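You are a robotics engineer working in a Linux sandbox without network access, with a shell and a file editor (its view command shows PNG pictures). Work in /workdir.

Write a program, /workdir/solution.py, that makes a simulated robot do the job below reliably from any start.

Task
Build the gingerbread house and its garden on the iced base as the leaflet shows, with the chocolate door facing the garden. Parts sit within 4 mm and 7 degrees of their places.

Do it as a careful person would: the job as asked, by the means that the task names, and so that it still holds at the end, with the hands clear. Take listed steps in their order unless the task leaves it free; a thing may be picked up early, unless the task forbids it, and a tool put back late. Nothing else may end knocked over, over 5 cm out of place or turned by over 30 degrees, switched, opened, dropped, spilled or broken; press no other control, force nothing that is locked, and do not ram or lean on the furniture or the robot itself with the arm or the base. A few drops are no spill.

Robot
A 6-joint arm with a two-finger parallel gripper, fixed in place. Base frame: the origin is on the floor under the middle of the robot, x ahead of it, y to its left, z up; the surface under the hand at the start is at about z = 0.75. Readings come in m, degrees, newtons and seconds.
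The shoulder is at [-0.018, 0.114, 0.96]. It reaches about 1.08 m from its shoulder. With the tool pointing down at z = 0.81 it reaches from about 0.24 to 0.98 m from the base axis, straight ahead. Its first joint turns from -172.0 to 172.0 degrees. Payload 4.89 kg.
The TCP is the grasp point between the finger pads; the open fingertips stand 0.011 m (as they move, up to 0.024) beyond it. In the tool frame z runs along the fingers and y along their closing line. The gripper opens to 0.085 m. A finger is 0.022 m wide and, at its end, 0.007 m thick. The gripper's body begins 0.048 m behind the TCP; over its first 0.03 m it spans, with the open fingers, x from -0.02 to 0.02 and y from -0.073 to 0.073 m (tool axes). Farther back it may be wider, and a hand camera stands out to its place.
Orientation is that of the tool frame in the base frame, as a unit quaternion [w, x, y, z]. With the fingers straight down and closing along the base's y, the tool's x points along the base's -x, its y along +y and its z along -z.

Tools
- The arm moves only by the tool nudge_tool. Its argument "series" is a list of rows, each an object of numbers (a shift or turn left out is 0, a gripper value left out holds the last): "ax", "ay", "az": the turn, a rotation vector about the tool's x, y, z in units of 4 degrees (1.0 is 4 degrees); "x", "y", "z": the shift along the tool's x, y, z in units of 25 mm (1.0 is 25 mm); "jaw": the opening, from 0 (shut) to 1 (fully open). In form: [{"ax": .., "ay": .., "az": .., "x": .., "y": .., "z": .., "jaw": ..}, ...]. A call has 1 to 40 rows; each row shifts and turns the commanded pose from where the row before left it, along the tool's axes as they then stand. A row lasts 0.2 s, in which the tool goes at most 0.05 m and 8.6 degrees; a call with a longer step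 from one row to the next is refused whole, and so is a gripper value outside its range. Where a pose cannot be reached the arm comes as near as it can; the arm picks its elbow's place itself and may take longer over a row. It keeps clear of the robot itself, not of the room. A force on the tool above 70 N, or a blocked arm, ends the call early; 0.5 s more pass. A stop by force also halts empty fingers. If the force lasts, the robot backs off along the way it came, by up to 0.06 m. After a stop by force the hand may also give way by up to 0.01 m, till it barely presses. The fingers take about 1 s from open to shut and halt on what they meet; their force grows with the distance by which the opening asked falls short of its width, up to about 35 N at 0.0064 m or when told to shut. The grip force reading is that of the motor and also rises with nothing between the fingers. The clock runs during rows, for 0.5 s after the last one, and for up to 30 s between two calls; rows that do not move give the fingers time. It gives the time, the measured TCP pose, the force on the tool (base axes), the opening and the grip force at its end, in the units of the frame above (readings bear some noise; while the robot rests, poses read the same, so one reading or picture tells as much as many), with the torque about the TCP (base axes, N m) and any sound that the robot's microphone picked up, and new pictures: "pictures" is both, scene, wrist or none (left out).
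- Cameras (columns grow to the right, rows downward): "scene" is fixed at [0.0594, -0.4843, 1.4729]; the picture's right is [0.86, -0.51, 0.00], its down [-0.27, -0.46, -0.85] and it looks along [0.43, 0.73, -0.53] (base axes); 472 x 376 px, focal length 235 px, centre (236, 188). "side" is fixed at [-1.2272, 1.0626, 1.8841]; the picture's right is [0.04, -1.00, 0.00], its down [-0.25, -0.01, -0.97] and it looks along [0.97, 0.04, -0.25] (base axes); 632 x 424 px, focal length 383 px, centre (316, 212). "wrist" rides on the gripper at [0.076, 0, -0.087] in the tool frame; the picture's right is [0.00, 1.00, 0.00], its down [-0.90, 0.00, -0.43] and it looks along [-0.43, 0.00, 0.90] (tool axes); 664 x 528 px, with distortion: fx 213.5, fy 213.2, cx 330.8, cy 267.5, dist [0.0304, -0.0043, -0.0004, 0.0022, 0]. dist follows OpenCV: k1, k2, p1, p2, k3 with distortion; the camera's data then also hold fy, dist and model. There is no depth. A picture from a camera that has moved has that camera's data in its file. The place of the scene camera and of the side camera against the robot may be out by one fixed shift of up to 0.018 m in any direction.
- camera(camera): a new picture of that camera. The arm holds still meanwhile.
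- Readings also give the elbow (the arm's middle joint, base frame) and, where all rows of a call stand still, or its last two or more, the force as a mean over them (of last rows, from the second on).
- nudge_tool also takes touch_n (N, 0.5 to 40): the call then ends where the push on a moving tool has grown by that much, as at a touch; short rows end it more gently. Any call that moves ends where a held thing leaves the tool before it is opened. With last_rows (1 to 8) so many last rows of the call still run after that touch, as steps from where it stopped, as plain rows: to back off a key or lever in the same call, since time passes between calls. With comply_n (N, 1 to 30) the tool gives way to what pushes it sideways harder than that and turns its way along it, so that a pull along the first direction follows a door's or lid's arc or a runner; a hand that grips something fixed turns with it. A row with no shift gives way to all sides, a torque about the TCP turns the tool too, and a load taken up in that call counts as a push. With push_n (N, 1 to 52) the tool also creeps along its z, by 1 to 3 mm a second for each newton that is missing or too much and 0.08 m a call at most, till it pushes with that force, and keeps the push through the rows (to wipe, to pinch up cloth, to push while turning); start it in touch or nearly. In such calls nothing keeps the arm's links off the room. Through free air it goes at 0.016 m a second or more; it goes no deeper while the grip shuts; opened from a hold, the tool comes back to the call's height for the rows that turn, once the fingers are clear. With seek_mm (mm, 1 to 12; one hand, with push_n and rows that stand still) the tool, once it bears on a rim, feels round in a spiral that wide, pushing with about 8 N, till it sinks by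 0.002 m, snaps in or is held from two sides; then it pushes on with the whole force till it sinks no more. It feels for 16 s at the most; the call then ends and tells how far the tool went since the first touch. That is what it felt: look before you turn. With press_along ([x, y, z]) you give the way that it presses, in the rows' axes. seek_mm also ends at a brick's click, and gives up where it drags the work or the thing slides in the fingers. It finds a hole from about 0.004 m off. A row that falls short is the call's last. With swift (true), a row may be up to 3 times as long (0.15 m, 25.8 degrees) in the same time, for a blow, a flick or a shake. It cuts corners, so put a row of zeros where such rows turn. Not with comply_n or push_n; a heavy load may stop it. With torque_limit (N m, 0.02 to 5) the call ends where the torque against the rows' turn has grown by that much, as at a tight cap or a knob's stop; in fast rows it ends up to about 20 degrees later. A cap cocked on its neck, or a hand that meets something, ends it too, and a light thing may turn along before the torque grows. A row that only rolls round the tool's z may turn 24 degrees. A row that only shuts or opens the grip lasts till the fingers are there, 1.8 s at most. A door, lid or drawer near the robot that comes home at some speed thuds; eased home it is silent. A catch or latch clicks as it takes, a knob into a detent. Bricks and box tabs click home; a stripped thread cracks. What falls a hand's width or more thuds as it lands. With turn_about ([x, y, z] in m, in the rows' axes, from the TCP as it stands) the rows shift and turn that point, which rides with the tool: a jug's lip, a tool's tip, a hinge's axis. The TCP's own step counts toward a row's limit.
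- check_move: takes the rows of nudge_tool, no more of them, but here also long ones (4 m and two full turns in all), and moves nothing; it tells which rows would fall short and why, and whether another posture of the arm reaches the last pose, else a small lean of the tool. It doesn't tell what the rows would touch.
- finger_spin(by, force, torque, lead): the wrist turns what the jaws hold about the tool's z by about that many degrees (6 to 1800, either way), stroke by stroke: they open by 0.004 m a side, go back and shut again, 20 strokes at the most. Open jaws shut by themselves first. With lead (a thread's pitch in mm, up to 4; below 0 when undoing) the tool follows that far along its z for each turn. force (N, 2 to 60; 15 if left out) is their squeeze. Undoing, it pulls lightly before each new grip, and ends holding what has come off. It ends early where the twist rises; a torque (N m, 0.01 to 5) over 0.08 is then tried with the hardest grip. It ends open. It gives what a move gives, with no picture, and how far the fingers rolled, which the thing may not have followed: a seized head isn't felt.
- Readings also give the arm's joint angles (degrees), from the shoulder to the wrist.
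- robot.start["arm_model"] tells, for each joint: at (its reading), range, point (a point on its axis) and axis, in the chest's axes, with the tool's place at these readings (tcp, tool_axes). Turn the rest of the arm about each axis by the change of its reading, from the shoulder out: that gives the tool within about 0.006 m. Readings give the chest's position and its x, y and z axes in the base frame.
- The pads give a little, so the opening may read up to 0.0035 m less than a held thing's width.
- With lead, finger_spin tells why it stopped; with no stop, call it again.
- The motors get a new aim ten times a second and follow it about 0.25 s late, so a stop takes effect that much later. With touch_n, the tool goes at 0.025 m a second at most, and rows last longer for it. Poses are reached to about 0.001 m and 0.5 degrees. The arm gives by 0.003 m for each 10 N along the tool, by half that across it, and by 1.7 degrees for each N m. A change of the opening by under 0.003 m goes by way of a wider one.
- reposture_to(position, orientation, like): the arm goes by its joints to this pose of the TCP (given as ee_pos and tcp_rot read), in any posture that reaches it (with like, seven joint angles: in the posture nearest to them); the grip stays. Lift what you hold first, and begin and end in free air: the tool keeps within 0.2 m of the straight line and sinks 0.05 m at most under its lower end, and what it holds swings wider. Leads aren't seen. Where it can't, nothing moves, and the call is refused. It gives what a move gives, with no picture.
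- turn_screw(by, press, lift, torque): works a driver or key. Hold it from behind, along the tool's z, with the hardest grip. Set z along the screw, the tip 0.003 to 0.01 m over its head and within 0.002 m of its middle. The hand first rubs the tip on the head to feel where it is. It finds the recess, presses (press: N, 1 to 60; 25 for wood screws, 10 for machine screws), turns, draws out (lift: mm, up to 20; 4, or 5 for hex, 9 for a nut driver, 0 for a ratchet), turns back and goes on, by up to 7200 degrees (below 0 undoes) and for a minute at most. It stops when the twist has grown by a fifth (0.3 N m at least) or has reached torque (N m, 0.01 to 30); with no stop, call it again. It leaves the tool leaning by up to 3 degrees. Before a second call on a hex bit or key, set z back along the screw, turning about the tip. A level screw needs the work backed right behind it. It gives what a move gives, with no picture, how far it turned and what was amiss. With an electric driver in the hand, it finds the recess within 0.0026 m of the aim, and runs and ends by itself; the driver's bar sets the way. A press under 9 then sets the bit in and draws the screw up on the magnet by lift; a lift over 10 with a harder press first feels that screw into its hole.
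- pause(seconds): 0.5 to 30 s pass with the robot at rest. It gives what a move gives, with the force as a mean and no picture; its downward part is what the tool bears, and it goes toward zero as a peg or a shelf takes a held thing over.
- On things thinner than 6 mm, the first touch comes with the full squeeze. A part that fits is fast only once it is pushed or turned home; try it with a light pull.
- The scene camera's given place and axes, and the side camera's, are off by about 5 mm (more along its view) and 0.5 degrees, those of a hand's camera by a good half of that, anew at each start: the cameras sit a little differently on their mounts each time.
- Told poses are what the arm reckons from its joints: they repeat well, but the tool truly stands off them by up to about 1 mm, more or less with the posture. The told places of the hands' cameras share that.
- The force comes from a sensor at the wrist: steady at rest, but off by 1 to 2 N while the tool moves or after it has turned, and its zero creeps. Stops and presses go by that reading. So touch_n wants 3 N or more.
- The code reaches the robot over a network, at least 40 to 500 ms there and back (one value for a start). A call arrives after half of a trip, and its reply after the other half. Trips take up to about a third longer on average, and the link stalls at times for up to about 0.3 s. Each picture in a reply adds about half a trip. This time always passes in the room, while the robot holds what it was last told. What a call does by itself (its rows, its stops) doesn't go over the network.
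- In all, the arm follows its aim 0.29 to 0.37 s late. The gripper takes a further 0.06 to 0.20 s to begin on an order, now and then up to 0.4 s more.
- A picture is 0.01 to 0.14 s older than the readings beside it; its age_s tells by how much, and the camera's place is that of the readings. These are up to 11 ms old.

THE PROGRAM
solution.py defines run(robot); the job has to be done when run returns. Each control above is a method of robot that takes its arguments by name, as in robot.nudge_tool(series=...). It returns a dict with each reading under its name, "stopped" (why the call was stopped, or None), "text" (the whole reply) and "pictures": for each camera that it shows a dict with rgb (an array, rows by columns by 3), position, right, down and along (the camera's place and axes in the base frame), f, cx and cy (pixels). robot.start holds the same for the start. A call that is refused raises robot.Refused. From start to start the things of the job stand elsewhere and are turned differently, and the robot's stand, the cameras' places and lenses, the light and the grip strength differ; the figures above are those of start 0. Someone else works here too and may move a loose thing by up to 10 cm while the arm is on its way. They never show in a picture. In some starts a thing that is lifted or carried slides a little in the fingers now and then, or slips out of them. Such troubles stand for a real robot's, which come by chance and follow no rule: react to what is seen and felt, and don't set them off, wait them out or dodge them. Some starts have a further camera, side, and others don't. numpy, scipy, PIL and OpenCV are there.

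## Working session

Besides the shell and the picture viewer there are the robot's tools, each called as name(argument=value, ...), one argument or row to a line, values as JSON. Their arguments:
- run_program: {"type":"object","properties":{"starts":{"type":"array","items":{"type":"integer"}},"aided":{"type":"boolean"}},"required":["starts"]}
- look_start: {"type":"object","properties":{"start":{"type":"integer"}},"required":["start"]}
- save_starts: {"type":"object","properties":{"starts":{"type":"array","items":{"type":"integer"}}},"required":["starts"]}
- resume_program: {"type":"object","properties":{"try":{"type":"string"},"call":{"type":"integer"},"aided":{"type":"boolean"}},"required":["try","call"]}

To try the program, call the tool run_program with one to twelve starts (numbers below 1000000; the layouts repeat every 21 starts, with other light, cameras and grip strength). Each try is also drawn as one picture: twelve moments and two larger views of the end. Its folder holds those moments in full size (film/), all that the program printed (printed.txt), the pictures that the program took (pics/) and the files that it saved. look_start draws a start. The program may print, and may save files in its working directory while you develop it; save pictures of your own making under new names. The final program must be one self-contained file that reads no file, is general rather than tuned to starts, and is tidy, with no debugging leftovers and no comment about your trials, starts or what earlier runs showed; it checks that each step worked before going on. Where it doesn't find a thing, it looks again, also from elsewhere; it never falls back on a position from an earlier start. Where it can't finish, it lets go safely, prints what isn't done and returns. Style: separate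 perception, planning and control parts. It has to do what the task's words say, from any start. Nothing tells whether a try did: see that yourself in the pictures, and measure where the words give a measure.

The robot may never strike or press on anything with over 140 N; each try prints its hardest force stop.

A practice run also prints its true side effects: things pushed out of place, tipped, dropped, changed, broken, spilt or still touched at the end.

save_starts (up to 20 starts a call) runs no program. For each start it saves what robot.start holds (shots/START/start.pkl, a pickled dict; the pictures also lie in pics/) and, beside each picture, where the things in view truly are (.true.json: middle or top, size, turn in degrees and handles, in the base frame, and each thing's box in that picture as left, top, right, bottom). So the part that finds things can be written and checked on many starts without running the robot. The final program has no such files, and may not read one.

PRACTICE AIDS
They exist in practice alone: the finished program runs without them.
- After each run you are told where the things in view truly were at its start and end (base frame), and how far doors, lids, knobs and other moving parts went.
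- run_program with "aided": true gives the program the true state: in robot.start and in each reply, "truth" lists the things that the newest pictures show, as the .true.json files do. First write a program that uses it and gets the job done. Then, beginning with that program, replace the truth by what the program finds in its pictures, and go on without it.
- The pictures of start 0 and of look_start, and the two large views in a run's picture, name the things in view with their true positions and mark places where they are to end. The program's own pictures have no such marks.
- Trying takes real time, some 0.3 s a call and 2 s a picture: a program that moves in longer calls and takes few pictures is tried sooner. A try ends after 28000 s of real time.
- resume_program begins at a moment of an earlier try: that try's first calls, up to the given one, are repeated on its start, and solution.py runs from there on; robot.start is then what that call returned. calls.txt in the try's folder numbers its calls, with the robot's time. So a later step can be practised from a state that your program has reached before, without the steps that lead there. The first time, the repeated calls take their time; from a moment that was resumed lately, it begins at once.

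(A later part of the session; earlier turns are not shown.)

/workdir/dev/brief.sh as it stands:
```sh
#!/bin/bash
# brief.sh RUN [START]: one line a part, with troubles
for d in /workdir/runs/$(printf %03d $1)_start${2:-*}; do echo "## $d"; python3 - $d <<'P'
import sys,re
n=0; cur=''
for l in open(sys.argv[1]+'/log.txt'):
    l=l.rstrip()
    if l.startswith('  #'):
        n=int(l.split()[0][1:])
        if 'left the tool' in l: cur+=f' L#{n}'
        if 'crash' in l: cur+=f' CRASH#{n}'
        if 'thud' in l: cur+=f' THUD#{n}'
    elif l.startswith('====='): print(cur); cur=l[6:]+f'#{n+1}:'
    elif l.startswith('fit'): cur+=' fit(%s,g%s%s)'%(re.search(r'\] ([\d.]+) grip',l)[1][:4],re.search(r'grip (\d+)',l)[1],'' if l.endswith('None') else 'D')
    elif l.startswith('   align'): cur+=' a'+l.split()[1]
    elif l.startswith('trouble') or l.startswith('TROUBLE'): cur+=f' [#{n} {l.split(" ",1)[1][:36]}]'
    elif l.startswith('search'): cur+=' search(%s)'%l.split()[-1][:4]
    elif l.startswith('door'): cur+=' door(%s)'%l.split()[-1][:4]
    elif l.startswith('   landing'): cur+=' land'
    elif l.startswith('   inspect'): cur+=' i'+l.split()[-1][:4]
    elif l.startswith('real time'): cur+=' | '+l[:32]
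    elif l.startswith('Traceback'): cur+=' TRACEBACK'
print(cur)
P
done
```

```bash
cd /workdir; cat src/10_geometry.py src/20_kit.py
```

```text
"""Builds the gingerbread house and its garden on the iced base.

Parts: geometry, kit model, perception, planning, control, job.
Poses are 4x4 matrices, lengths are metres and angles degrees.  The kit frame has its origin in the
middle of the iced top, z up, and the garden on its -y side.
"""
from collections.abc import Callable
from contextlib import suppress
from copy import copy
from dataclasses import dataclass, field, replace
from functools import cached_property, lru_cache, partial
from itertools import pairwise, product

import cv2
import numpy as np
from scipy.ndimage import binary_fill_holes, gaussian_filter1d, maximum_filter1d
from scipy.optimize import least_squares
from scipy.spatial.transform import Rotation

MM = 0.001


# ======================================================================================== geometry

def shift(x=0.0, y=0.0, z=0.0):
    T = np.eye(4)
    T[:3, 3] = x, y, z
    return T


def turn(x=0.0, y=0.0, z=0.0):
    """The pose that turns by this rotation vector."""
    T = np.eye(4)
    T[:3, :3] = cv2.Rodrigues(np.radians([x, y, z]))[0]
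    return T


def step(v):
    """The pose for six numbers: a shift in millimetres and a rotation vector."""
    return shift(*np.multiply(v[:3], MM)) @ turn(*v[3:6])


def steps(rows):
    """The poses for many such rows at once."""
    poses = np.tile(np.eye(4), (len(rows), 1, 1))
    poses[:, :3, :3] = Rotation.from_rotvec(rows[:, 3:], degrees=True).as_matrix()
    poses[:, :3, 3] = rows[:, :3] * MM
    return poses


def rotvec(T):
    return Rotation.from_matrix(T[:3, :3]).as_rotvec(degrees=True)


def inv(T):
    return np.linalg.inv(T)


def apply(T, points):
    """The points as one pose, or each of a stack of poses, places them."""
    return np.asarray(points) @ T[..., :3, :3].swapaxes(-1, -2) + (T[:3, 3] if T.ndim == 2 else T[:, None, :3, 3])


def unit(v):
    return v / (np.linalg.norm(v, axis=-1, keepdims=True) + 1e-12)


def wrap(angle, around=0.0):
    return (angle - around + 180.0) % 360.0 - 180.0 + around


def bearing(v):
    return float(np.degrees(np.arctan2(v[1], v[0])))


def swing(a, b):
    """The shortest turn that takes direction a to direction b."""
    axis = np.cross(a, b) + [1e-9, 0, 0]
    return turn(*axis / np.linalg.norm(axis) * angle_between(a, b))


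def angle_between(a, b):
    return float(np.degrees(np.arctan2(np.linalg.norm(np.cross(a, b)), np.dot(a, b))))


def apart(a, b):
    """How far two poses are from each other: distance and angle."""
    return np.linalg.norm(a[:3, 3] - b[:3, 3]), np.linalg.norm(rotvec(inv(a) @ b))


def cross2(a, b):
    return a[..., 0] * b[..., 1] - a[..., 1] * b[..., 0]


def grid(*axes):
    """Every combination of the values, one to a row."""
    return np.stack(np.meshgrid(*axes, indexing="ij"), -1).reshape(-1, len(axes))


def between(a, b, count):
    return a + (b - a) * np.arange(1, count + 1)[:, None] / (count + 1)


class Prism:
    """An outline (x, z) drawn out from y = near to y = far, all in millimetres, set at `frame`."""

    def __init__(self, outline, near, far, frame=np.eye(4)):
        corners = np.array(outline, float) * MM
        if cross2(corners, np.roll(corners, -1, 0)).sum() < 0:
            corners = corners[::-1]
        self.corners, self.sides = corners, np.roll(corners, -1, 0) - corners
        self.near, self.far = near * MM, far * MM
        self.frame, self.into = frame, inv(frame)
        self.vertices = self.lift(corners, [self.near, self.far])

    def lift(self, flat, depths):
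        return apply(self.frame, np.vstack([np.insert(flat, 1, y, axis=1) for y in depths]))

    def covers(self, q):
        """Whether the points (x, z) lie within the outline."""
        a, d = self.corners - q[:, None], self.sides
        straddles = (a[..., 1] > 0) != (a[..., 1] + d[:, 1] > 0)
        return (straddles & (cross2(a, d) * d[:, 1] > 0)).sum(1) % 2 == 1

    def blocks(self, points, eye):
        """Whether the prism lies between each point and the eye."""
        p = apply(self.into, points)
        d = apply(self.into, eye) - p
        t = (np.array([self.near, self.far]) - p[:, 1:2]) / (d[:, 1:2] + 1e-12)
        t0, t1 = np.maximum(t.min(1), 0), np.minimum(t.max(1), 1)
        start, way = (p + t0[:, None] * d)[:, ::2], ((t1 - t0)[:, None] * d)[:, None, ::2]
        a = self.corners - start[:, None]
        det = cross2(way, self.sides) + 1e-18
        s, u = cross2(a, self.sides) / det, cross2(a, way) / det
        return (t1 > t0) & (((s > 0) & (s < 1) & (u >= 0) & (u < 1)).any(1) | self.covers(start))

    def skin(self, spacing=3 * MM):
        """Points all over the surface."""
        cover = lambda a, b: np.linspace(a, b, int(np.linalg.norm(b - a) / spacing) + 2)
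        rim = np.vstack([cover(a, a + side) for a, side in zip(self.corners, self.sides)])
        face = grid(*map(cover, self.corners.min(0), self.corners.max(0)))
        return np.vstack([self.lift(rim, cover(self.near, self.far)),
                          self.lift(face[self.covers(face)], [self.near, self.far])])

    def patches(self, spacing):
        """Patches that cover the surface: their middles, and their normals times their areas."""
        spread = lambda a, b: np.linspace(a, b, 2 * int(np.linalg.norm(b - a) / spacing) + 3)[1::2]
        face = grid(*map(spread, self.corners.min(0), self.corners.max(0)))
        face, area = face[self.covers(face)], cross2(self.corners, self.sides).sum() / 2
        pieces = [(self.lift(face, [y]), [0, side * area, 0]) for y, side in ((self.near, -1), (self.far, 1))]
        pieces += [(self.lift(spread(a, a + (x, z)), spread(self.near, self.far)), np.multiply([z, 0, -x], self.far - self.near))
                   for a, (x, z) in zip(self.corners, self.sides)]
        return np.array([(point, self.frame[:3, :3] @ normal / len(points)) for points, normal in pieces for point in points])

    @cached_property
    def edges(self):
        """Samples on the edges: points, directions, and the normals of the two faces that meet there."""
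        n = len(self.corners)
        normals = np.insert(unit(self.sides[:, ::-1] * [1, -1]), 1, 0, axis=1) @ self.frame[:3, :3].T
        near, far, axis = self.vertices[:n], self.vertices[n:], self.frame[:3, 1]
        rows = []
        for i in range(n):
            for a, b, other, least in ((near[i], near[(i + 1) % n], -axis, 1), (far[i], far[(i + 1) % n], axis, 1),
                                       (near[i], far[i], normals[i - 1], 4)):
                count = max(least, int(np.linalg.norm(b - a) / (3 * MM)))
                rows += [(point, unit(b - a), normals[i], other) for point in between(a, b, count)]
        return np.array(rows).transpose(1, 0, 2)

    def contours(self, eye, grazing):
        """The edge samples that face the eye: points, directions, outward normals, and which are on the rim."""
        points, along, first, second = self.edges
        a, b = ((unit(eye - points) * normal).sum(1) for normal in (first, second))
        rim = (a > 0) != (b > 0)
        keep = rim | ((np.minimum(a, b) > grazing) & ((first * second).sum(1) < 0.85))
        return points[keep], along[keep], unit(first + second)[keep], rim[keep]


class Capsule:
    """A ball around the origin, drawn out by `length` along -z; it has the methods of a prism."""

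    def __init__(self, diameter, length=0):
        self.radius, self.reach = diameter / 2 * MM, np.array([0, 0, -length * MM])
        self.vertices = self.skin(self.radius / 2)

    def blocks(self, points, eye):
        way = unit(eye - points)
        across = lambda v: v - (v * way).sum(1, keepdims=True) * way
        reach = across(self.reach)
        share = np.clip((points * reach).sum(1) / ((reach ** 2).sum(1) + 1e-12), 0, 1)
        offset = points - share[:, None] * self.reach
        return np.linalg.norm(np.where((offset * way).sum(1, keepdims=True) < 0, across(offset), offset), axis=1) < self.radius

    def skin(self, spacing=3 * MM):
        count = int(4 * np.pi * (self.radius / spacing) ** 2)
        z, angle = np.linspace(-1, 1, count), np.arange(count) * np.pi * (3 - np.sqrt(5))
        ball = self.radius * np.c_[np.sqrt(1 - z * z) * np.cos(angle), np.sqrt(1 - z * z) * np.sin(angle), z]
        return np.vstack([ball + self.reach * share for share in np.linspace(1, 0, int(-self.reach[2] / spacing) + 1)])

    def contours(self, eye, grazing):
        sight = eye - self.reach
        sine = self.radius / np.linalg.norm(sight)
        circle = np.array(ring(0, 0, 2, int(2 * np.pi * self.radius / (1.5 * MM)))) * np.sqrt(1 - sine ** 2)
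        out = apply(swing([0, 0, 1], unit(sight)), np.insert(circle, 2, sine, axis=1))
        out = out[out @ self.reach >= 0]
        points, along = self.reach + self.radius * out, unit(np.cross(sight, out))
        axis = between(0, self.reach, int(-self.reach[2] / (1.5 * MM)))
        for side in unit(np.cross(eye, self.reach)) * [[1], [-1]]:
            points, along, out = (np.vstack([rows, more + 0 * axis]) for rows, more in
                                  ((points, axis + self.radius * side), (along, unit(self.reach)), (out, side)))
        return points, along, out, np.ones(len(out), bool)


class Shape:
    """A rigid thing made of prisms and capsules; the `rough` ones are too inexact to give contours."""

    def __init__(self, *exact, rough=()):
        self.exact, self.solids = exact, [*exact, *rough]

    @cached_property
    def skin(self):
        return np.vstack([solid.skin() for solid in self.solids])

    @cached_property
    def middle(self):
        return shift(*(self.skin.min(0) + self.skin.max(0)) / 2)

    @cached_property
    def size(self):
        return np.ptp(self.skin, axis=0).max()

    def contours(self, eye, grazing=0.2):
        return [np.concatenate(column) for column in zip(*(solid.contours(eye, grazing) for solid in self.exact))]


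LYING = np.eye(4)[[0, 2, 1, 3]]      # frame of a prism with outline (x, y), drawn along z
SIDEWAYS = np.eye(4)[[1, 0, 2, 3]]   # frame of a prism with outline (y, z), drawn along x


def mirrored(half):
    return list(half) + [(-x, z) for x, z in reversed(half) if x]


def oblong(x, y, width, length):
    return [(x + i * width / 2, y + j * length / 2) for i, j in ((-1, -1), (1, -1), (1, 1), (-1, 1))]


def ring(x, y, diameter, count=24):
    angles = np.arange(count) * 2 * np.pi / count
    return [(x + diameter / 2 * np.cos(a), y + diameter / 2 * np.sin(a)) for a in angles]


def block(x, y, width, length, bottom, top):
    return Prism(oblong(x, y, width, length), bottom, top, LYING)


# ======================================================================================== the hand

FULL_OPENING = 0.085
CAMERA_BODY = Shape(Prism([(37, -145), (37, -120), (62, -92), (91, -78), (106, -112)], -18, 18))
WRIST_JOINT, WRIST_LENGTH = Capsule(130).skin(8 * MM), 0.242
DOWN = turn(y=180)


def hand(x, y, z, heading, lean=0.0):
    """A tool pose.  The camera looks toward `heading`; `lean` swings the fingers that way."""
    return shift(x, y, z) @ turn(z=heading) @ turn(y=-lean) @ DOWN


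def heading_of(tool):
    return bearing(-(inv(swing([0, 0, -1], tool[:3, 2])) @ tool)[:3, 0])


def withdrawn(tool, distance):
    """The tool pose from which the fingers come to a grip, and to which they leave it."""
    return shift(z=distance) @ tool if abs(tool[2, 1]) < 0.1 else tool @ shift(z=-distance)


def fingertip(opening):
    """How far the fingertips stand beyond the TCP."""
    return np.sqrt(0.0575 ** 2 - (opening / 2 - 0.0057) ** 2) - 0.033


@lru_cache(None)
def gripper(opening):
    """The gripper's shape in the tool frame."""
    h, t = opening / 2 / MM, fingertip(opening) / MM
    knuckle = np.interp(opening, [0, 0.04, 0.085], [55, 61, 62]), np.interp(opening, [0, 0.085], [-63, -87])
    finger = [(h, t), (h + 8, t), (h + 14, t - 22), (h + 15, t - 37), (h, t - 37)]
    joint = [(h, t - 37), (h + 20, t - 37), (h + 32, t - 47), (knuckle[0] + 7, knuckle[1] + 3),
             (knuckle[0] + 5, knuckle[1] - 7), (20, -90), (7, -78), (h, t - 50)]
    link = [(h + 1, t - 40), (h + 14, t - 40), (20, -78), (7, -78)]
    prisms = [Prism(ring(0, 0, 78, 12), -190, -66, LYING), block(0, 0, 38, 36, -66, -50),
              block(-48, 0, 21, 44, -135, -85)]
    for side in (-1, 1):
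        for outline, half in ((finger, 11), (joint, 14), (link, 19.5)):
            prisms.append(Prism([(side * y, z) for y, z in outline], -half, half, SIDEWAYS))
    return Shape(*prisms)


@dataclass(frozen=True)
class Pinch:
    """How the fingers close on a part.  Lengths are in millimetres."""
    width: float         # of the part there
    asked: float         # the opening to ask for; less could crush the part
    snug: float          # the widest opening at which it is held well
    firm: float = 0.0    # the least grip force, in newtons, with which it is

    def opening(self, play):
        return round(min((self.width + play) * MM, FULL_OPENING), 4)


@dataclass(eq=False)
class Grip:
    """A way to hold a part."""
    tool: np.ndarray     # in the part's frame
    pinch: Pinch
    cost: float
    final: bool          # whether the part can be set into its place with it


def grip_at(frame, pinch, heading, lean=0, aside=0, depth=0, cost=0.0, final=False):
    """The grip from the frame's +z side whose fingertips end `depth` millimetres past its origin."""
    reach = shift(aside * MM, 0, depth * MM - fingertip(pinch.width * MM))
    return Grip(frame @ hand(0, 0, 0, heading, lean) @ reach, pinch, cost, final)


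# ======================================================================================= kit model

BASE_HEIGHT = 0.776                      # of the iced top over the floor, roughly
BOARD, TABLE = -18 * MM, -26 * MM        # in the kit frame
SLOT = -11.4 * MM                        # the floor of the base's slots and holes
ROOM_WALL = 0.44                         # its x in the kit frame
PITCH = 38.0                             # of the roof
BALL_RADIUS, STICK = 12 * MM, 50 * MM    # of a cake pop; the stick is counted from the ball's middle
POP_AXIS = np.linspace(0, [0, 0, -STICK], 27)

BASE = Shape(block(0, 0, 240, 250, -18, 0))
BASE_SLOTS = [oblong(side * x, y, width, length) for side in (-1, 1)
              for x, y, width, length in ((43, 40, 9.1, 126.6), (86, -50, 21.6, 9.1), (62, -103, 61.6, 9.1))]
BASE_HOLES = [ring(side * 36, -58, 6.8, 8) for side in (-1, 1)]
BASE_PATH = [ring(0, -28 - 24 * k, 15.9, 16) for k in range(4)]
RACKS = -180, -225, -275, -325, 180, 225, 275, 320
POP_STAND = [(x * MM, -50 * MM, -16 * MM) for x in (220, 280)]
POP_HOLES = [(x * MM, -58 * MM, SLOT) for x in (-36, 36)]
FIXTURES = Shape(block(250, -50, 100, 28, -18, -4),
                 *[block(x, y, 8, 6, -18, -4) for x in (205, 295) for y in (-139, -121)],
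                 *[block(x + side * 7, 55, 5, 50, -18, -7) for x in RACKS for side in (-1, 1)])
LEAFLET = Shape(Prism([(158, -26), (250, 245), (420, 245), (420, -26)], -300, 300, SIDEWAYS))

UPRIGHT, POP_LYING = np.eye(4), turn(y=-79)
FLAT, ON_END = [turn(x=90), turn(x=-90)], [turn(y=90), turn(y=-90)]


@dataclass(eq=False)
class Kind:
    """A kind of part.  Lengths are in millimetres."""
    name: str
    shape: Shape
    tint: tuple          # its shares of red and green under white light
    grips: list
    stances: list        # how it can rest on a level surface
    lead_in: float       # the way that it goes into its place
    foot: tuple          # a point that has to meet its place exactly, and so has its mirror image
    leeway: float = 0.6  # by how much the foot may miss and yet go in
    stray: tuple = (4, 2, 0.5, 0.3, 0.3, 1.5)    # how it may be off where it stands: shifts and turns in its own axes
    slide: tuple = (4, 0.05, 4, 0.05, 5, 0.05)   # how it may move in the fingers, in the tool's axes

    @property
    def feet(self):
        return np.multiply(self.foot, [[1, 1, 1], [-1, -1, 1]]) * MM


def on_slope(down, up):
    """The point of a gable that is `down` its slope from the apex and `up` off that slope."""
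    c, s = np.cos(np.radians(PITCH)), np.sin(np.radians(PITCH))
    return down * c + up * s, 101 - down * s + up * c


def plate(name, half_outline, tint, faces, tips, edges, stances=(), **more):
    """A flat biscuit.  It is set into its place by its faces, with the fingertips at one of the heights `tips`, the
    lower the better.  Fallen over, it is taken by its `edges`, each given as a point (x, z), the closing line's angle to z there, and the pinch."""
    shape = Shape(Prism(mirrored(half_outline), -4, 4))
    grips = [grip_at(shift(z=tip * MM), faces, heading, cost=(tip - tips[0]) / 2.5, final=True)
             for tip, heading in grid(tips, (0, 180))]
    for way, depth, heading in grid(np.arange(0, 360, 22.5), (30, 20), (0, 180)):
        frame = shape.middle @ turn(y=way)
        points = apply(inv(frame), shape.skin)
        rim = points[np.abs(points[:, 0]) < 11 * MM, 2].max() / MM
        grips.append(grip_at(frame, faces, heading, depth=depth - rim, cost=7 - depth / 5))
    for rank, ((x, z), way, pinch) in enumerate(edges):
        for face, side, lean, bite, heading in grid((0, 180), (1, -1)[:1 + bool(x)], (-48, -38, 0, 38, 48), (6.3, 4.8, 3.3), (0, 180)):
            if bite > 4 or not lean:
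                frame = turn(z=face) @ shift(side * x * MM, 0, z * MM) @ turn(y=side * way) @ turn(x=90) @ shift(z=(4 - bite) * MM)
                grips.append(grip_at(frame, pinch, heading, lean, -11 * np.sign(lean), cost=1 + rank + 4 * (6.3 - bite)))
    return Kind(name, shape, tint, grips, [UPRIGHT, *stances, *FLAT], **more)


def pop_grips(pinch):
    """Grips on the ball.  They are all a little askew to the stick, because a square one holds poorly.

    A lying pop can only be stood up if it is taken aslant from behind, with its stick on the camera's side."""
    grips = [grip_at(turn(z=heading) @ turn(x=roll), pinch, 0, depth=9, final=True)
             for heading, roll in grid(range(0, 360, 30), (-13, 13))]
    bites = [(0, aside, 9, 0.5 + abs(aside) / 4) for aside in (-6, 0, 6)]
    bites += [(side * lean, -side * aside, depth, cost) for side in (-1, 1) for lean, aside, depth, cost in
              ((22, 4, 7.5, 0.8), (36, 4, 7.5, 0.6), (44, 4, 7.5, 0), (52, 4, 7.5, 1), (44, 0, 4, 9))]
    for heading, side, (skew, price), (lean, aside, depth, cost) in product(
            (0, 180), (-1, 1), ((12, 0.4), (22, 0), (34, 0.8), (46, 2)), bites):
        grip = grip_at(inv(POP_LYING), pinch, heading + side * skew, lean, aside, depth, cost + price)
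        x, y, z = apply(inv(grip.tool), POP_AXIS).T / MM
        if not ((np.abs(x) < 13) & (np.abs(y) > 7.5) & (z < fingertip(pinch.width * MM) / MM + 2)).any():
            grips.append(replace(grip, final=heading == 180 and grip.tool[2, 2] < -0.64 and depth > 5))
    return grips


GINGER = 0.51, 0.305
DENTING_FORCE = 19.0
STURDY, FRAIL = Pinch(8, 5.4, 8.3, 4.5), Pinch(8, 7.3, 8.3, 1.6)
WALL = plate("wall", [(61, 0), (62.5, 1.5), (62.5, 73), (49.8, 73), (47.7, 70.5), (47.7, 38), (38.3, 38), (38.3, 70.5), (36.6, 73)],
             GINGER, STURDY, (33, 40, 46, 50, 55), [((x, 36.5), 0, Pinch(73, 66.5, 73, 2.5)) for x in (24, 0, 56)], ON_END,
             lead_in=12, foot=(61, 0, 0))
GABLE = plate("gable", [(36, 0), (38.3, 3), (38.3, 28), (47.7, 28), (47.7, 3), (50, 0), (62.5, 0), (62.5, 52.2),
                        on_slope(53.6, 0), on_slope(53.6, 8), on_slope(52.3, 11.7), on_slope(42.5, 11.7), on_slope(40.4, 8),
                        on_slope(40.4, 0), (0, 101)],
              GINGER, STURDY, (59, 67, 75), [(on_slope(47, 7.5), 90 + PITCH, Pinch(13.3, 9.5, 13.6, 5))], lead_in=62, foot=(43, 0, 0))
TREE = plate("tree", [(10, 0), (10, 19), (26, 19), (12.3, 41), (19.5, 41), (6.3, 61), (12.7, 61), (0, 82)],
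             (0.25, 0.475), FRAIL, (55,),
             [((0, z), 90, Pinch(width, width - 3, width, 1.6)) for z, width in ((41, 39), (61, 25.4), (19, 52))],
             lead_in=12, foot=(10, 0, 0))
FENCE = plate("fence", [(28.5, 0), (30, 1.5), (30, 38.5), (24, 45), (18, 38.5), (18, 28), (14, 28), (14, 38.5), (8, 45),
                        (2, 38.5), (2, 28)],
              (0.445, 0.355), FRAIL, (17, 25),
              [((0, 27), 90, Pinch(60, 56.5, 60, 1.6)), ((0, 14), 90, Pinch(60, 56.5, 60, 1.6)),
               *[((x, 22.5), 0, Pinch(45, 42, 45, 1.6)) for x in (0, 16)]], lead_in=12, foot=(29, 0, 0))
PLATES = WALL, GABLE, TREE, FENCE
ROOF = Kind("roof panel", Shape(block(0, 0, 92, 136, 0, 8), rough=[Prism(ring(0, 0, 22, 12), 8, 28, LYING)]), GINGER,
            [grip_at(shift(z=11 * MM), Pinch(22, 19, 22.6, 3), heading, final=heading % 180 == 90)
             for heading in range(0, 360, 45)],
            [UPRIGHT], lead_in=11, foot=(0, 43, 0), stray=(4, 4, 0.7, 0.3, 0.3, 3), slide=(3, 0.5, 3, 2, 5, 5))
CANDY = Kind("candy stick", Shape(Prism(ring(0, 0, 12), -65, 65)), (0.6, 0.19),
             [grip_at(shift(y=along * MM), Pinch(12, 10.1, 12.3, 1.5), heading, depth=2.5, cost=abs(along) / 8,
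                      final=abs(along) <= 30) for along, heading in grid((0, -15, 15, -30, 30, -55, 55), (90, 270))],
             [UPRIGHT], lead_in=4, foot=(0, 20, -6), stray=(4, 4, 0.7, 0.3, 0.01, 3), slide=(6, 0.2, 3, 0.01, 5, 0.5))
POP = Kind("cake pop", Shape(Capsule(24), Capsule(6, 47)), (0.42, 0.26),
           pop_grips(Pinch(23.2, 21.8, 22.5, 0.35)), [POP_LYING], lead_in=12, foot=(0, 0, -50),
           stray=(1.5, 1.5, 0.6, 2, 2, 0.01), leeway=3)
BALL = replace(POP, shape=Shape(Capsule(24)))
HELD_POP = replace(POP, shape=Shape(Capsule(23.2), Capsule(5.8, 47)))      # off the board it looks a little smaller
SET_BALL = replace(POP, shape=Shape(Capsule(23.5)))


def stands(pose):
    return angle_between(pose[:3, 2], [0, 0, 1]) < 3


def in_socket(middle, base):
    """The pose of a pop with its ball at `middle` if it stands in its stand or in a hole of the base, else None."""
    for socket in [*POP_STAND, *apply(base, POP_HOLES)]:
        if np.linalg.norm(middle - socket - [0, 0, STICK]) < 10 * MM:
            return shift(*socket) @ swing([0, 0, 1], middle - socket) @ shift(z=STICK)
    return None


def settled(kind, pose):
    """A pose as seen, evened out by what is known of how such a part rests."""
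    if kind is POP and pose[2, 2] < 0.97:
        pose = pose @ turn(z=bearing(pose[2]))
    if kind is CANDY:
        pose = pose @ turn(y=bearing(pose[2, [2, 0]]))
    middle = shift(*(pose @ kind.shape.middle)[:3, 3])
    for stance in kind.stances:
        up = pose[:3, :3] @ stance[2, :3]
        even = middle @ swing(up, [0, 0, 1]) @ inv(middle) @ pose
        gap = min(apply(even, kind.shape.skin)[:, 2].min() - np.array([TABLE, BOARD, 0]), key=abs)
        if angle_between(up, [0, 0, 1]) < 4 and abs(gap) < 1.5 * MM:
            return shift(z=-gap) @ even
    return pose


@dataclass(eq=False)
class Part:
    """A part, where it is thought to be, and the poses on the base in which it would sit right."""
    kind: Kind
    pose: np.ndarray
    seats: list
    missing: bool = False        # then its pose only tells where to look first
    seated: bool = False
    misses: int = 0              # of its place
    settings: int = 0            # how often it was let go there
    failed: list = field(default_factory=list)   # the grips that did not hold it


def leaflet():
    """The parts in the order of building.  Their first poses only tell where to look for them."""
    def at(x, y, z, yaw=0):
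        return shift(x * MM, y * MM, z * MM) @ turn(z=yaw)

    def spun(seat, count=2):
        return [seat @ turn(z=360 * k / count) for k in range(count)]

    racks, sides = iter(at(x, 55, -18, 90) for x in RACKS), (1, -1)
    (eave, height), floor = on_slope(47, 0), SLOT / MM
    return [*[Part(WALL, next(racks), spun(at(43 * side, 40, floor, 90))) for side in sides],
            Part(GABLE, next(racks), [at(0, -3, 0)]), Part(GABLE, next(racks), spun(at(0, 83, 0))),
            *[Part(ROOF, at(x, -110, -18), spun(at(eave * side, 40, height) @ turn(y=PITCH * side)))
              for x, side in zip((-195, -320), sides)],
            Part(CANDY, at(250, -130, -6, 90), spun(at(0, 40, 108.8))),
            *[Part(TREE, next(racks), spun(at(-86 * side, -50, floor))) for side in sides],
            *[Part(POP, at(200, -100, 0), spun(shift(*hole) @ shift(z=STICK), 24), missing=True) for hole in POP_HOLES],
            *[Part(FENCE, next(racks), spun(at(-62 * side, -103, floor))) for side in sides]]
```

```bash
cd /workdir; cat src/40_planning.py src/50_control.py
```

```text
# ======================================================================================== planning

class Trouble(Exception):
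    """A step did not work."""


class Hopeless(Exception):
    """A part is past saving."""


class Kinematics:
    """The arm's joints, from the model in the first reading.  Poses are in the robot's frame."""

    def __init__(self, start):
        model = start["arm_model"]
        real = np.any(model["axis"], axis=1)
        self.points = np.add(model["point"], start["chest position"])[real]
        self.axes, self.rest, self.limits = (np.array(model[key])[real] for key in ("axis", "at", "range"))
        self.tool = reading_pose(start)

    def forward(self, angles):
        """The tool's pose, and each joint's point and axis."""
        T, joints = np.eye(4), []
        for point, axis, change in zip(self.points, self.axes, angles - self.rest):
            joints.append((apply(T, point), T[:3, :3] @ axis))
            T = T @ shift(*point) @ turn(*axis * change) @ shift(*-point)
        return T @ self.tool, *np.swapaxes(joints, 0, 1)

    def inverse(self, pose, reserve=0.0):
        """The joint angles for a pose, or None if they do not keep `reserve` away from their limits."""
        angles = self.rest.copy()
        for _ in range(40):
            tool, points, axes = self.forward(angles)
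            error = np.r_[pose[:3, 3] - tool[:3, 3], np.radians(rotvec(pose @ inv(tool)))]
            if np.linalg.norm(error) < 1e-6:
                angles[-1] = wrap(angles[-1])
                return angles if (np.abs(angles - self.limits.mean(1)) < np.ptp(self.limits, 1) / 2 - reserve).all() else None
            jacobian = np.c_[np.cross(axes, tool[:3, 3] - points), axes].T
            change = np.degrees(np.linalg.lstsq(jacobian, error, rcond=1e-3)[0])
            angles += change / max(1.0, np.abs(change).max() / 25)
            angles[2] = max(angles[2], 1.0)      # the elbow stays bent the same way
        return None

    def glide(self, start, end, stride, swivel):
        """Poses on the way to `end`: the TCP goes straight, and the tool turns as the joints would turn it."""
        distance, angle = apart(start, end)
        if distance < stride and angle < swivel:
            return [end]
        a, b = self.inverse(start, -5), self.inverse(end, -5)
        if a is None or b is None:
            raise Trouble("the arm does not reach there")
        turned = lambda count: [self.forward(angles)[0] for angles in np.linspace(a, b, count + 1)]
        rate = 8 * max(apart(p, q)[1] for p, q in pairwise(turned(8)))
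        poses = turned(int(max(distance / stride, rate / swivel)) + 1)
        for pose, point in zip(poses, np.linspace(start[:3, 3], end[:3, 3], len(poses))):
            pose[:3, 3] = point
        return poses[1:-1] + [end]


def raised(pose, height):
    return shift(z=max(0.0, height - pose[2, 3])) @ pose


def legs(route, length):
    """The route in pieces of about this length; a degree of turning counts as a millimetre and a half."""
    progress = np.cumsum([0, *(np.dot(apart(a, b), [1, 1.5 * MM]) for a, b in pairwise(route))])
    pieces = progress * np.ceil(progress[-1] / length) // (progress[-1] + MM)
    return np.split(np.array(route), np.flatnonzero(np.diff(pieces)) + 1)


def nudge(misses):
    """Where to aim after so many misses, along and across in leeways: a spiral round the reckoned place."""
    angle = np.radians(137.5) * (misses - 1)
    return np.sqrt(misses % 12) * np.array([0.6 * np.cos(angle), 0.3 * np.sin(angle)])


@dataclass
class Plan:
    """How to take a part up, and where to set it down if it cannot go straight to its place."""
    grip: Grip
    opening: float
    cost: float
    rest: np.ndarray = None


class Planner:
    """Chooses grips, seats and routes that keep the hand clear of the things, given as (shape, pose), the base and
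    the fixtures first."""

    RISKS = {12: 0, 7: 0, 4: 4, 2: 11, 1: 16}    # the cost of each margin, in millimetres
    DETOUR = 16                                  # the cost of setting a part down on the way
    CORNER, SIZE = np.array([-700, -600]), np.array([1400, 1200])    # of the height maps, whose cells are millimetres
    BENDS = grid((0, -0.12, 0.12), (0, -0.12, -0.24, 0.12), [0])

    def __init__(self, kinematics, kit, things):
        self.kinematics, self.kit = kinematics, kit
        (_, base), _, *things = things
        self.floor, heights = (np.full(self.SIZE, level, np.float32) for level in (TABLE, -1.0))
        levels = [(oblong(0, -20, 760, 340), np.eye(4), BOARD), (oblong(0, 0, 240, 250), base, 0.0)]
        levels += [(outline, base, SLOT) for outline in BASE_SLOTS] + [(outline, base, 0.8 * MM) for outline in BASE_PATH]
        levels += [(fixture.corners / MM, np.eye(4), fixture.far) for fixture in FIXTURES.solids]
        for outline, pose, level in levels:
            corners = self.cells(apply(pose, np.insert(outline, 2, 0, axis=1) * MM))
            cv2.fillConvexPoly(self.floor, np.array(corners[::-1], np.int32).T.copy(), level)
        for shape, pose in [*things, (LEAFLET, np.eye(4))]:
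            points = apply(pose, shape.skin)
            np.maximum.at(heights, self.cells(points), points[:, 2])
        widen = lambda relief, by: cv2.dilate(relief, cv2.getStructuringElement(cv2.MORPH_ELLIPSE, (2 * by + 1,) * 2))
        self.hollows = -widen(-self.floor, 4)
        self.reliefs = {margin: np.maximum(widen(self.floor, margin) + 0.8 * MM, widen(heights, margin) + margin * MM / 2)
                        for margin in self.RISKS}

    def cells(self, points):
        return tuple(np.moveaxis(np.clip(np.round(points[..., :2] / MM).astype(int) - self.CORNER, 0, self.SIZE - 1), -1, 0))

    def overlap(self, points, margin):
        """How far the points would have to rise to be clear by the margin."""
        return (self.reliefs[margin][self.cells(points)] - points[..., 2]).max(-1)

    def body(self, tool, opening, reserve):
        """Points on the hand and the wrist; None if the pose is not in reach with this reserve (1 is ample, 0 none)."""
        angles = self.kinematics.inverse(self.kit @ tool, 7 * reserve)
        if angles is None:
            return None
        joints = self.kinematics.forward(angles)[1]
        wrist = [*apply(inv(self.kit), joints[3:5]), apply(tool, [0, 0, -WRIST_LENGTH])]
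        points = np.vstack([apply(tool, gripper(opening).skin), apply(tool, CAMERA_BODY.skin),
                            *(joint + WRIST_JOINT for joint in wrist)])
        off_own_body = np.linalg.norm((joints[3] - joints[0])[:2]) > 0.162 + 0.018 * reserve
        return points if off_own_body and points[:, 0].max() < ROOM_WALL - 0.014 * reserve else None

    def room(self, tool, opening):
        """The margin in millimetres that the hand has there and on its way in and out; -1 if that is out of reach."""
        if tool[2, 2] > -0.52:
            return -1
        if self.overlap(apply(tool, gripper(opening).skin), 1) > 0:
            return 0
        margin = max(self.RISKS)
        for distance, reserve in ((0, 1), (0.05, 0.7)):
            points = self.body(withdrawn(tool, distance), opening, reserve)
            if points is None:
                return -1
            margin = next((less for less in self.RISKS if less <= margin and self.overlap(points, less) <= 0), 0)
        return margin

    def viewpoint(self, view):
        """The view, raised or drawn toward the middle of the work till the arm can take it."""
        inward = unit(np.array([0, -0.04, view[2, 3]]) - view[:3, 3])
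        for pull, rise in sorted(grid(np.arange(12), np.arange(5)), key=sum):
            if self.room(shift(*inward * 0.02 * pull + [0, 0, 0.025 * rise]) @ view, 0.04) >= 7:
                return shift(*inward * 0.02 * pull + [0, 0, 0.025 * rise]) @ view
        raise Trouble("there is no room to look")

    def route(self, start, end, opening, load=None, clearance=10 * MM):
        """Waypoints that lead over everything.  A load, given as points in the tool frame, is kept low, so it is
        rather taken round things than over them."""
        stride, swivel, margin = (20 * MM, 6.5, 12) if load is None else (7 * MM, 4, 7)
        line = inv(self.kit) @ np.array([self.kit @ start, *self.kinematics.glide(self.kit @ start, self.kit @ end, stride, swivel)])
        share = np.linspace(0, 1, len(line))[:, None]
        scale = min(1.0, apart(start, end)[0] / 0.25)
        ways = [steps(np.c_[3 * share * (1 - share) * ((1 - share) * a + share * b) * scale / MM, 0 * share * a]) @ line
                for a, b in product(self.BENDS, self.BENDS)]
        run = lambda way: np.r_[0, np.linalg.norm(np.diff(way[:, :2, 3], axis=0), axis=1).cumsum()]

        def cost(way):
            if load is None:
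                return run(way)[-1]
            points = apply(way, load[::7])
            heights = points[..., 2].min(1) + self.overlap(points, 12) - BOARD
            off_board = np.maximum(-0.15 - points[..., 1].mean(1), 0)
            return np.diff(run(way)) @ (1 + (heights + 3 * off_board)[1:] / 0.03) + 5 * np.diff(run(way)).max()

        for way in sorted(ways, key=cost)[:60]:
            needs = []
            for tool, gone in zip(way, run(way)):
                points = self.body(tool, opening, 0 if gone > 0.04 else -1)
                if points is None:
                    break
                points = points if load is None else np.vstack([points, apply(tool, load)])
                needs.append(tool[2, 3] + self.overlap(points, margin) + clearance)
            else:
                if load is None:
                    way[:, 2, 3] = np.maximum(way[:, 2, 3], max(needs))
                    return [*way[:-1:2], way[-1], end]
                needs[0], needs[-1] = max(needs[0], start[2, 3]), max(needs[-1], end[2, 3])
                way[:, 2, 3] = (maximum_filter1d(needs, 3) - 2 * np.abs(run(way)[:, None] - run(way))).max(1)
                return [*way, end]
        raise Trouble("there is no way there")

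    def options(self, part, pose, grips):
        """The plans for taking a part at this pose with these grips, the best first."""
        plans = []
        for grip in grips:
            tool = pose @ grip.tool
            cost = grip.cost + abs(wrap(heading_of(tool) - 80)) / 90 + 6 * part.failed.count(grip)
            for play, tightness in ((12, 0), (7, 2.5), (5, 5)):
                opening = grip.pinch.opening(play)
                margin = self.room(tool, opening)
                if margin > 0:
                    plans.append(Plan(grip, opening, cost + tightness + self.RISKS[margin]))
                if margin < 0 or margin >= 7:
                    break
        return sorted(plans, key=lambda plan: plan.cost)

    def free_places(self, kind, turned, spots, margin):
        """The poses at those spots where a part that is turned so can rest, with this margin all round."""
        turned = turned @ inv(kind.shape.middle)
        turned = shift(z=-apply(turned, kind.shape.skin)[:, 2].min()) @ turned
        points = spots[:, None] + apply(turned, kind.shape.skin[::3])
        levels = self.floor[self.cells(points)].max(1)
        borne = (levels[:, None] - self.hollows[self.cells(points)] < MM).mean(1)
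        even = borne >= (0.7 if kind in PLATES and abs(turned[2, 1]) > 0.9 else 1)
        free = even & (levels >= BOARD - MM) & (self.overlap(points, margin) < levels + 2 * MM)
        return [shift(*spot[:2], level) @ turned for spot, level in zip(spots[free], levels[free])]

    def resting_places(self, kind, pose):
        """Free level places for a part in each of its stances, the most open and the nearest first."""
        spots = grid(np.arange(-0.33, 0.28, 0.03), np.arange(-0.165, 0.11, 0.025), [0])
        around = np.insert(ring(0, 0, 0.1, 8) + ring(0, 0, 0.2, 12), 2, 0, axis=1)
        crowding = np.maximum(self.reliefs[12][self.cells(spots[:, None] + around)] - BOARD, 0).mean(1)
        spots = spots[np.argsort(crowding + 0.06 * np.linalg.norm(spots - pose[:3, 3], axis=1))]
        places = [entry for stance, yaw in product(kind.stances, range(0, 360, 45))
                  for entry in enumerate(self.free_places(kind, turn(z=yaw) @ stance, spots, 7)[:12:2])]
        return [place for _, place in sorted(places, key=lambda entry: entry[0])]

    def landing(self, kind, pose, grip):
        """The nearest place to stand a plate that is at this pose, with room for the hand and for some error."""
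        spots = grid(np.arange(-0.35, 0.3, 0.008), np.arange(-0.17, 0.13, 0.008), [0])
        yaw = bearing(pose[:3, 0])
        places = [place for way in {yaw, yaw // 90 * 90, yaw // 90 * 90 + 90}
                  for place in self.free_places(kind, turn(z=way), spots, 12)]
        for place in sorted(places, key=lambda place: np.dot(apart(place, pose), [1, MM])):
            if self.room(shift(z=-6 * MM) @ place @ grip.tool, grip.pinch.opening(12)) >= 7:
                return place
        raise Trouble("there is no room to set it down")

    def detour(self, part, pose):
        """The first move on the shortest way from an awkward pose to one from which the part can go to its place."""
        grips, places = part.kind.grips, self.resting_places(part.kind, pose)
        fits = lru_cache(None)(lambda i, grip: self.room(places[i] @ grip.tool, grip.pinch.opening(12)) >= 4)
        options, onward = self.options(part, pose, grips), [grip for grip in grips if grip.final and grip.cost < 2]
        for _ in range(3):
            useful = [i for i in range(len(places)) if any(fits(i, grip) for grip in onward)]
            for plan, i in product(options, useful):
                if fits(i, plan.grip):
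                    return replace(plan, cost=plan.cost + self.DETOUR, rest=places[i])
            onward = [grip for grip in grips if grip.cost < 2 and any(fits(i, grip) for i in useful)]
        return None

    def ready(self, kind, pose):
        """Whether a part rests so that, once gripped, it is known well enough to go straight to its place."""
        if kind is POP and pose[2, 2] < 0.97:
            return abs(pose[2, 2] - POP_LYING[2, 2]) < 1e-4 and np.ptp(self.floor[self.cells(apply(pose, POP_AXIS))]) < MM
        return kind not in PLATES or stands(pose)

    def take(self, part, seats):
        """The best plan for taking a part up."""
        grips = [grip for grip in part.kind.grips if grip.final] if self.ready(part.kind, part.pose) else []
        plans = self.options(part, part.pose, grips)[:8]
        for plan in plans:
            margin = max(self.room(seat @ plan.grip.tool, plan.grip.pinch.opening(7)) for seat in seats)
            plan.cost += self.RISKS.get(margin, 30) / 2
        plans = sorted(plans, key=lambda plan: plan.cost)[:1]
        if not plans or plans[0].cost > self.DETOUR + 8:
            plans += filter(None, [self.detour(part, part.pose)])
        if not plans:
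            raise Hopeless("there is no room to grip it")
        return min(plans, key=lambda plan: plan.cost)

    def seat(self, seats, held, opening):
        """The seat that leaves the hand most room and lets the camera see the base."""
        def merit(seat):
            tool = seat @ inv(held)
            room = self.room(tool, opening)
            view = np.cos(np.radians(heading_of(tool) - bearing([0, 0.06, 0] - seat[:3, 3])))
            return -np.inf if room < 0 else room + 3 * view

        best = max(seats, key=merit)
        if merit(best) == -np.inf:
            raise Trouble("its place is out of reach")
        return best


# ========================================================================================= control

class Arm:
    """Moves the tool through poses in the kit frame and keeps the newest readings."""

    def __init__(self, robot):
        self.robot, self.reply, self.rig = robot, robot.start, Rig()
        self.kinematics = Kinematics(robot.start)
        self.commanded = reading_pose(robot.start)
        self.lost = False                # whether a held thing was reported to have left the fingers

    @property
    def pose(self):
        return inv(self.rig.kit) @ reading_pose(self.reply)

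    @property
    def opening(self):
        return self.reply["width"]

    def shot(self):
        if "wrist" not in (self.reply.get("pictures") or {}):
            self.reply = {**self.reply, **self.robot.camera(camera="wrist")}
        return Shot(self.reply, self.rig)

    def nudge(self, rows, **options):
        try:
            self.reply = self.robot.nudge_tool(series=rows, **options)
        except self.robot.Refused as refusal:
            raise Trouble(f"a move was refused ({refusal})") from refusal
        self.lost |= "left the tool" in (self.reply["stopped"] or "")
        if self.reply["stopped"]:
            self.commanded = reading_pose(self.reply)
        return not self.reply["stopped"]

    def move(self, *poses, stride=0.04, swivel=7.0, opening=None, look=False, **options):
        """Goes through the poses, at most `stride` and `swivel` to a row; tells whether nothing stopped it."""
        path = [self.commanded]
        for pose in poses:
            path += self.kinematics.glide(path[-1], self.rig.kit @ pose, stride, swivel)
        steps = [inv(a) @ b for a, b in pairwise(path + path[-1:] * 2)]
        rows = [dict(zip(("x", "y", "z", "ax", "ay", "az"), map(float, np.r_[d[:3, 3] / 0.025, rotvec(d) / 4])))
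                for d in steps]
        if opening is not None:
            rows[0]["jaw"] = float(opening / FULL_OPENING)
        for first in range(0, len(rows), 40):
            if look and first + 40 >= len(rows):
                options["pictures"] = "wrist"
            if not self.nudge(rows[first:first + 40], **options):
                return False
        reached = reading_pose(self.reply)
        if apart(path[0], path[-1])[0] > 10 * MM:
            path[-1] = path[-1] @ turn(*rotvec(inv(path[-1]) @ reached) / 3)
        self.commanded = shift(*reached[:3, 3] - path[-1][:3, 3]) @ path[-1]
        return apart(path[-1], reached)[0] < 6 * MM

    def align(self, pose, points, way):
        """Comes to the pose along `way` again and again, till the points (tool frame) stand a hair from their aims.

        The arm moves in steps of about a millimetre, so each coming ends a little differently."""
        aim = pose
        for count in range(14):
            self.move(shift(*-2 * MM * way) @ aim, aim)
            errors = apply(self.pose, points) - apply(pose, points)
            if np.linalg.norm(np.cross(errors, way), axis=1).max() < (0.33 + 0.025 * count) * MM:
                break
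            aim = shift(*self.pose[:3, 3] - pose[:3, 3] - errors.mean(0)) @ pose
        note("   align", count, errors.mean(0) * 1000, np.linalg.norm(np.cross(errors, way), axis=1).max() * 1000)

    def advance(self, offset, **options):
        """Shifts the tool from where it is."""
        return self.move(shift(*offset) @ inv(self.rig.kit) @ self.commanded, **options)

    def grip(self, *openings):
        self.nudge([{"jaw": float(opening / FULL_OPENING)} for opening in openings])

    def holds(self, pinch, force):
        """Whether the fingers are on the part with this force, and not so hard as to dent it.  A close call is
        settled by more readings."""
        readings = [self.reply["gripper_force"]]
        while force and abs(np.mean(readings) - force) < 0.5 and len(readings) < 4:
            readings.append(self.robot.pause(seconds=0.5)["gripper_force"])
        return self.opening <= pinch.snug * MM and force <= np.mean(readings) < DENTING_FORCE

    def squeeze(self, pinch):
        """Closes on a part till it is held well; tells whether it is.

        The fingers end up to a millimetre off what is asked.  Asking for less could crush a frail part, so
        they open a little and close again instead."""
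        for count in range(12):
            self.lost = False
            self.grip(*[pinch.opening(4 + count * 2.3 % 3)] * (count > 0), pinch.asked * MM)
            if "crash" in self.reply["text"]:
                raise Hopeless("it broke")
            if self.opening < (pinch.width - 2.5) * MM and self.reply["gripper_force"] < pinch.firm / 2:
                break
            if not self.lost and self.holds(pinch, pinch.firm * min(1, 1.4 - count / 15)):
                return True
        return False
```

```bash
cd /workdir; dev/brief.sh 33 | cut -c1-900
```

```text
## /workdir/runs/033_start100
 search(0.98) search(0.92)
wall#14: fit(0.93,g0) a5 i0.95
wall#38: fit(0.93,g8) a0 i0.92
gable#55: door(1.08) fit(0.94,g1) [#63 dropped] [#63 again: it is gone] search(0.90) fit(0.88,g106D) [#78 it has slipped in the fingers] land [#79 again: it could not be carried there] search(0.96) fit(0.85,g132D) [#95 it has slipped in the fingers] land door(0.00) door(0.02) door(-0.0) door(0.00) door(0.00) door(0.06) door(-0.0) door(0.00) [#110 its door was not found] search(0.90) fit(0.87,g71D) [#121 it has slipped in the fingers] fit(0.88,g71D) [#133 it has slipped in the fingers] fit(0.87,g71D) [#145 it has slipped in the fingers] fit(0.86,g71D) [#157 it has slipped in the fingers] fit(0.89,g71D) [#169 it has slipped in the fingers] fit(0.86,g71D) [#181 it has slipped in the fingers] fit(0.87,g71D) [#194 it has slipped in the fingers] land door(0.88) fit(0.41,g1) [#203 it is not where it was] search(0.88) fit(0.85,g111D) [#215 it has slipped in the fingers] land L#216 [#216 again: i
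## /workdir/runs/033_start101
 search(0.98) search(0.99)
wall#15: fit(0.95,g0) a5 i0.93
wall#38: fit(0.96,g8) a0 i0.94
gable#55: door(1.01) fit(0.95,g1) [#63 dropped] [#63 again: it is gone] search(0.92) door(0.00) door(-0.0) door(0.86) fit(0.97,g1) a0 i0.94
gable#93: fit(0.99,g0) a1 i0.92
roof panel#120: fit(0.96,g2) [#127 dropped] [#127 again: it is gone] search(0.94) fit(0.97,g6) a3 i0.95
roof panel#154: fit(1.0,g2) a6 i0.94
candy stick#176: fit(0.79,g1) [#184 dropped] [#184 again: it is gone] search(0.54) search(0.60) | real time 860.426 cpu 103.999 3.
## /workdir/runs/033_start102
 search(0.98) search(0.95)
wall#14: fit(0.89,g0) a7 i0.96
wall#39: fit(0.96,g8) a13 i0.94
gable#70: door(1.00) fit(0.98,g1) [#78 dropped] [#78 again: it is gone] search(0.91) fit(0.86,g132D) [#92 it has slipped in the fingers] fit(0.86,g132D) [#104 it has slipped in the fingers] fit(0.85,g132D) [#116 it has slipped in the fingers] fit(0.86,g132D) [#128 it has slipped in the fingers] fit(0.86,g132D) [#140 it has slipped in the fingers] fit(0.86,g132D) [#152 it has slipped in the fingers] fit(0.87,g132D) [#164 it has slipped in the fingers] fit(0.89,g132D) [#176 it has slipped in the fingers] fit(0.88,g132D) [#188 it has slipped in the fingers] fit(0.88,g132D) [#200 it has slipped in the fingers] fit(0.89,g132D) [#212 it has slipped in the fingers] fit(0.90,g132D) [#224 it has slipped in the fingers] fit(0.88,g132D) [#236 it has slipped in the fingers] fit(0.93,g132D) [#248 it has slipped in the fingers] fit(0.89,g132D) [#260 it has slipped in the fingers] fit(0.91,g132D) [#272
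## /workdir/runs/033_start103
 search(0.98) search(0.98)
wall#14: fit(0.93,g0) a1 i0.91
wall#33: fit(0.94,g8) a7 i0.98
gable#57: door(1.07) fit(0.95,g1) [#65 dropped] [#65 again: it is gone] search(0.94) door(0.12) door(-0.0) door(0.87) fit(0.95,g3) a0 i0.91
gable#92: fit(0.98,g0) a3 i0.95
roof panel#121: fit(0.99,g2) [#128 dropped] [#128 again: it is gone] search(0.95) fit(0.95,g2) a3 i0.95
roof panel#155: fit(1.0,g2) a4 i0.96
candy stick#175: fit(0.79,g1) [#182 dropped] [#182 again: it is gone] search(0.47) search(0.85) fit(0.83,g7) a1 i0.92 | real time 842.491 cpu 115.073 3.
## /workdir/runs/033_start104
 search(0.89) search(0.94)
wall#15: fit(0.89,g0) a4 i0.89
wall#39: fit(0.94,g8) a0 i0.84
gable#58: door(1.00) fit(0.97,g1) a6 i0.90
gable#90: fit(0.99,g0) [#98 dropped] [#98 again: it is gone] search(0.94) fit(0.97,g3) a8 i0.90
roof panel#136: fit(0.96,g2) a2 i0.91
roof panel#156: fit(1.0,g2) [#163 dropped] [#163 again: it is gone] search(0.97) fit(1.0,g6) a5 i0.92
candy stick#192: fit(0.71,g1) [#200 dropped] [#200 again: it is gone] search(0.44) search(0.04) search(0.55) search(0.05) | real time 1012.198 cpu 146.331 3
## /workdir/runs/033_start105
 search(0.98) search(0.88)
wall#14: fit(0.94,g0) a7 i0.75
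wall#42: fit(0.93,g8) a13 i0.96
gable#72: door(1.07) fit(0.98,g1) [#97 it has slipped in the fingers] land fit(0.82,g0) a10 i0.83
gable#130: fit(0.99,g0) [#144 dropped] [#144 again: it is gone] search(0.85) fit(0.92,g1) a0 i0.81
roof panel#180: fit(0.89,g2) [#187 dropped] [#187 again: it is gone] search(0.96) | real time 818.437 cpu 98.129 3.1
```

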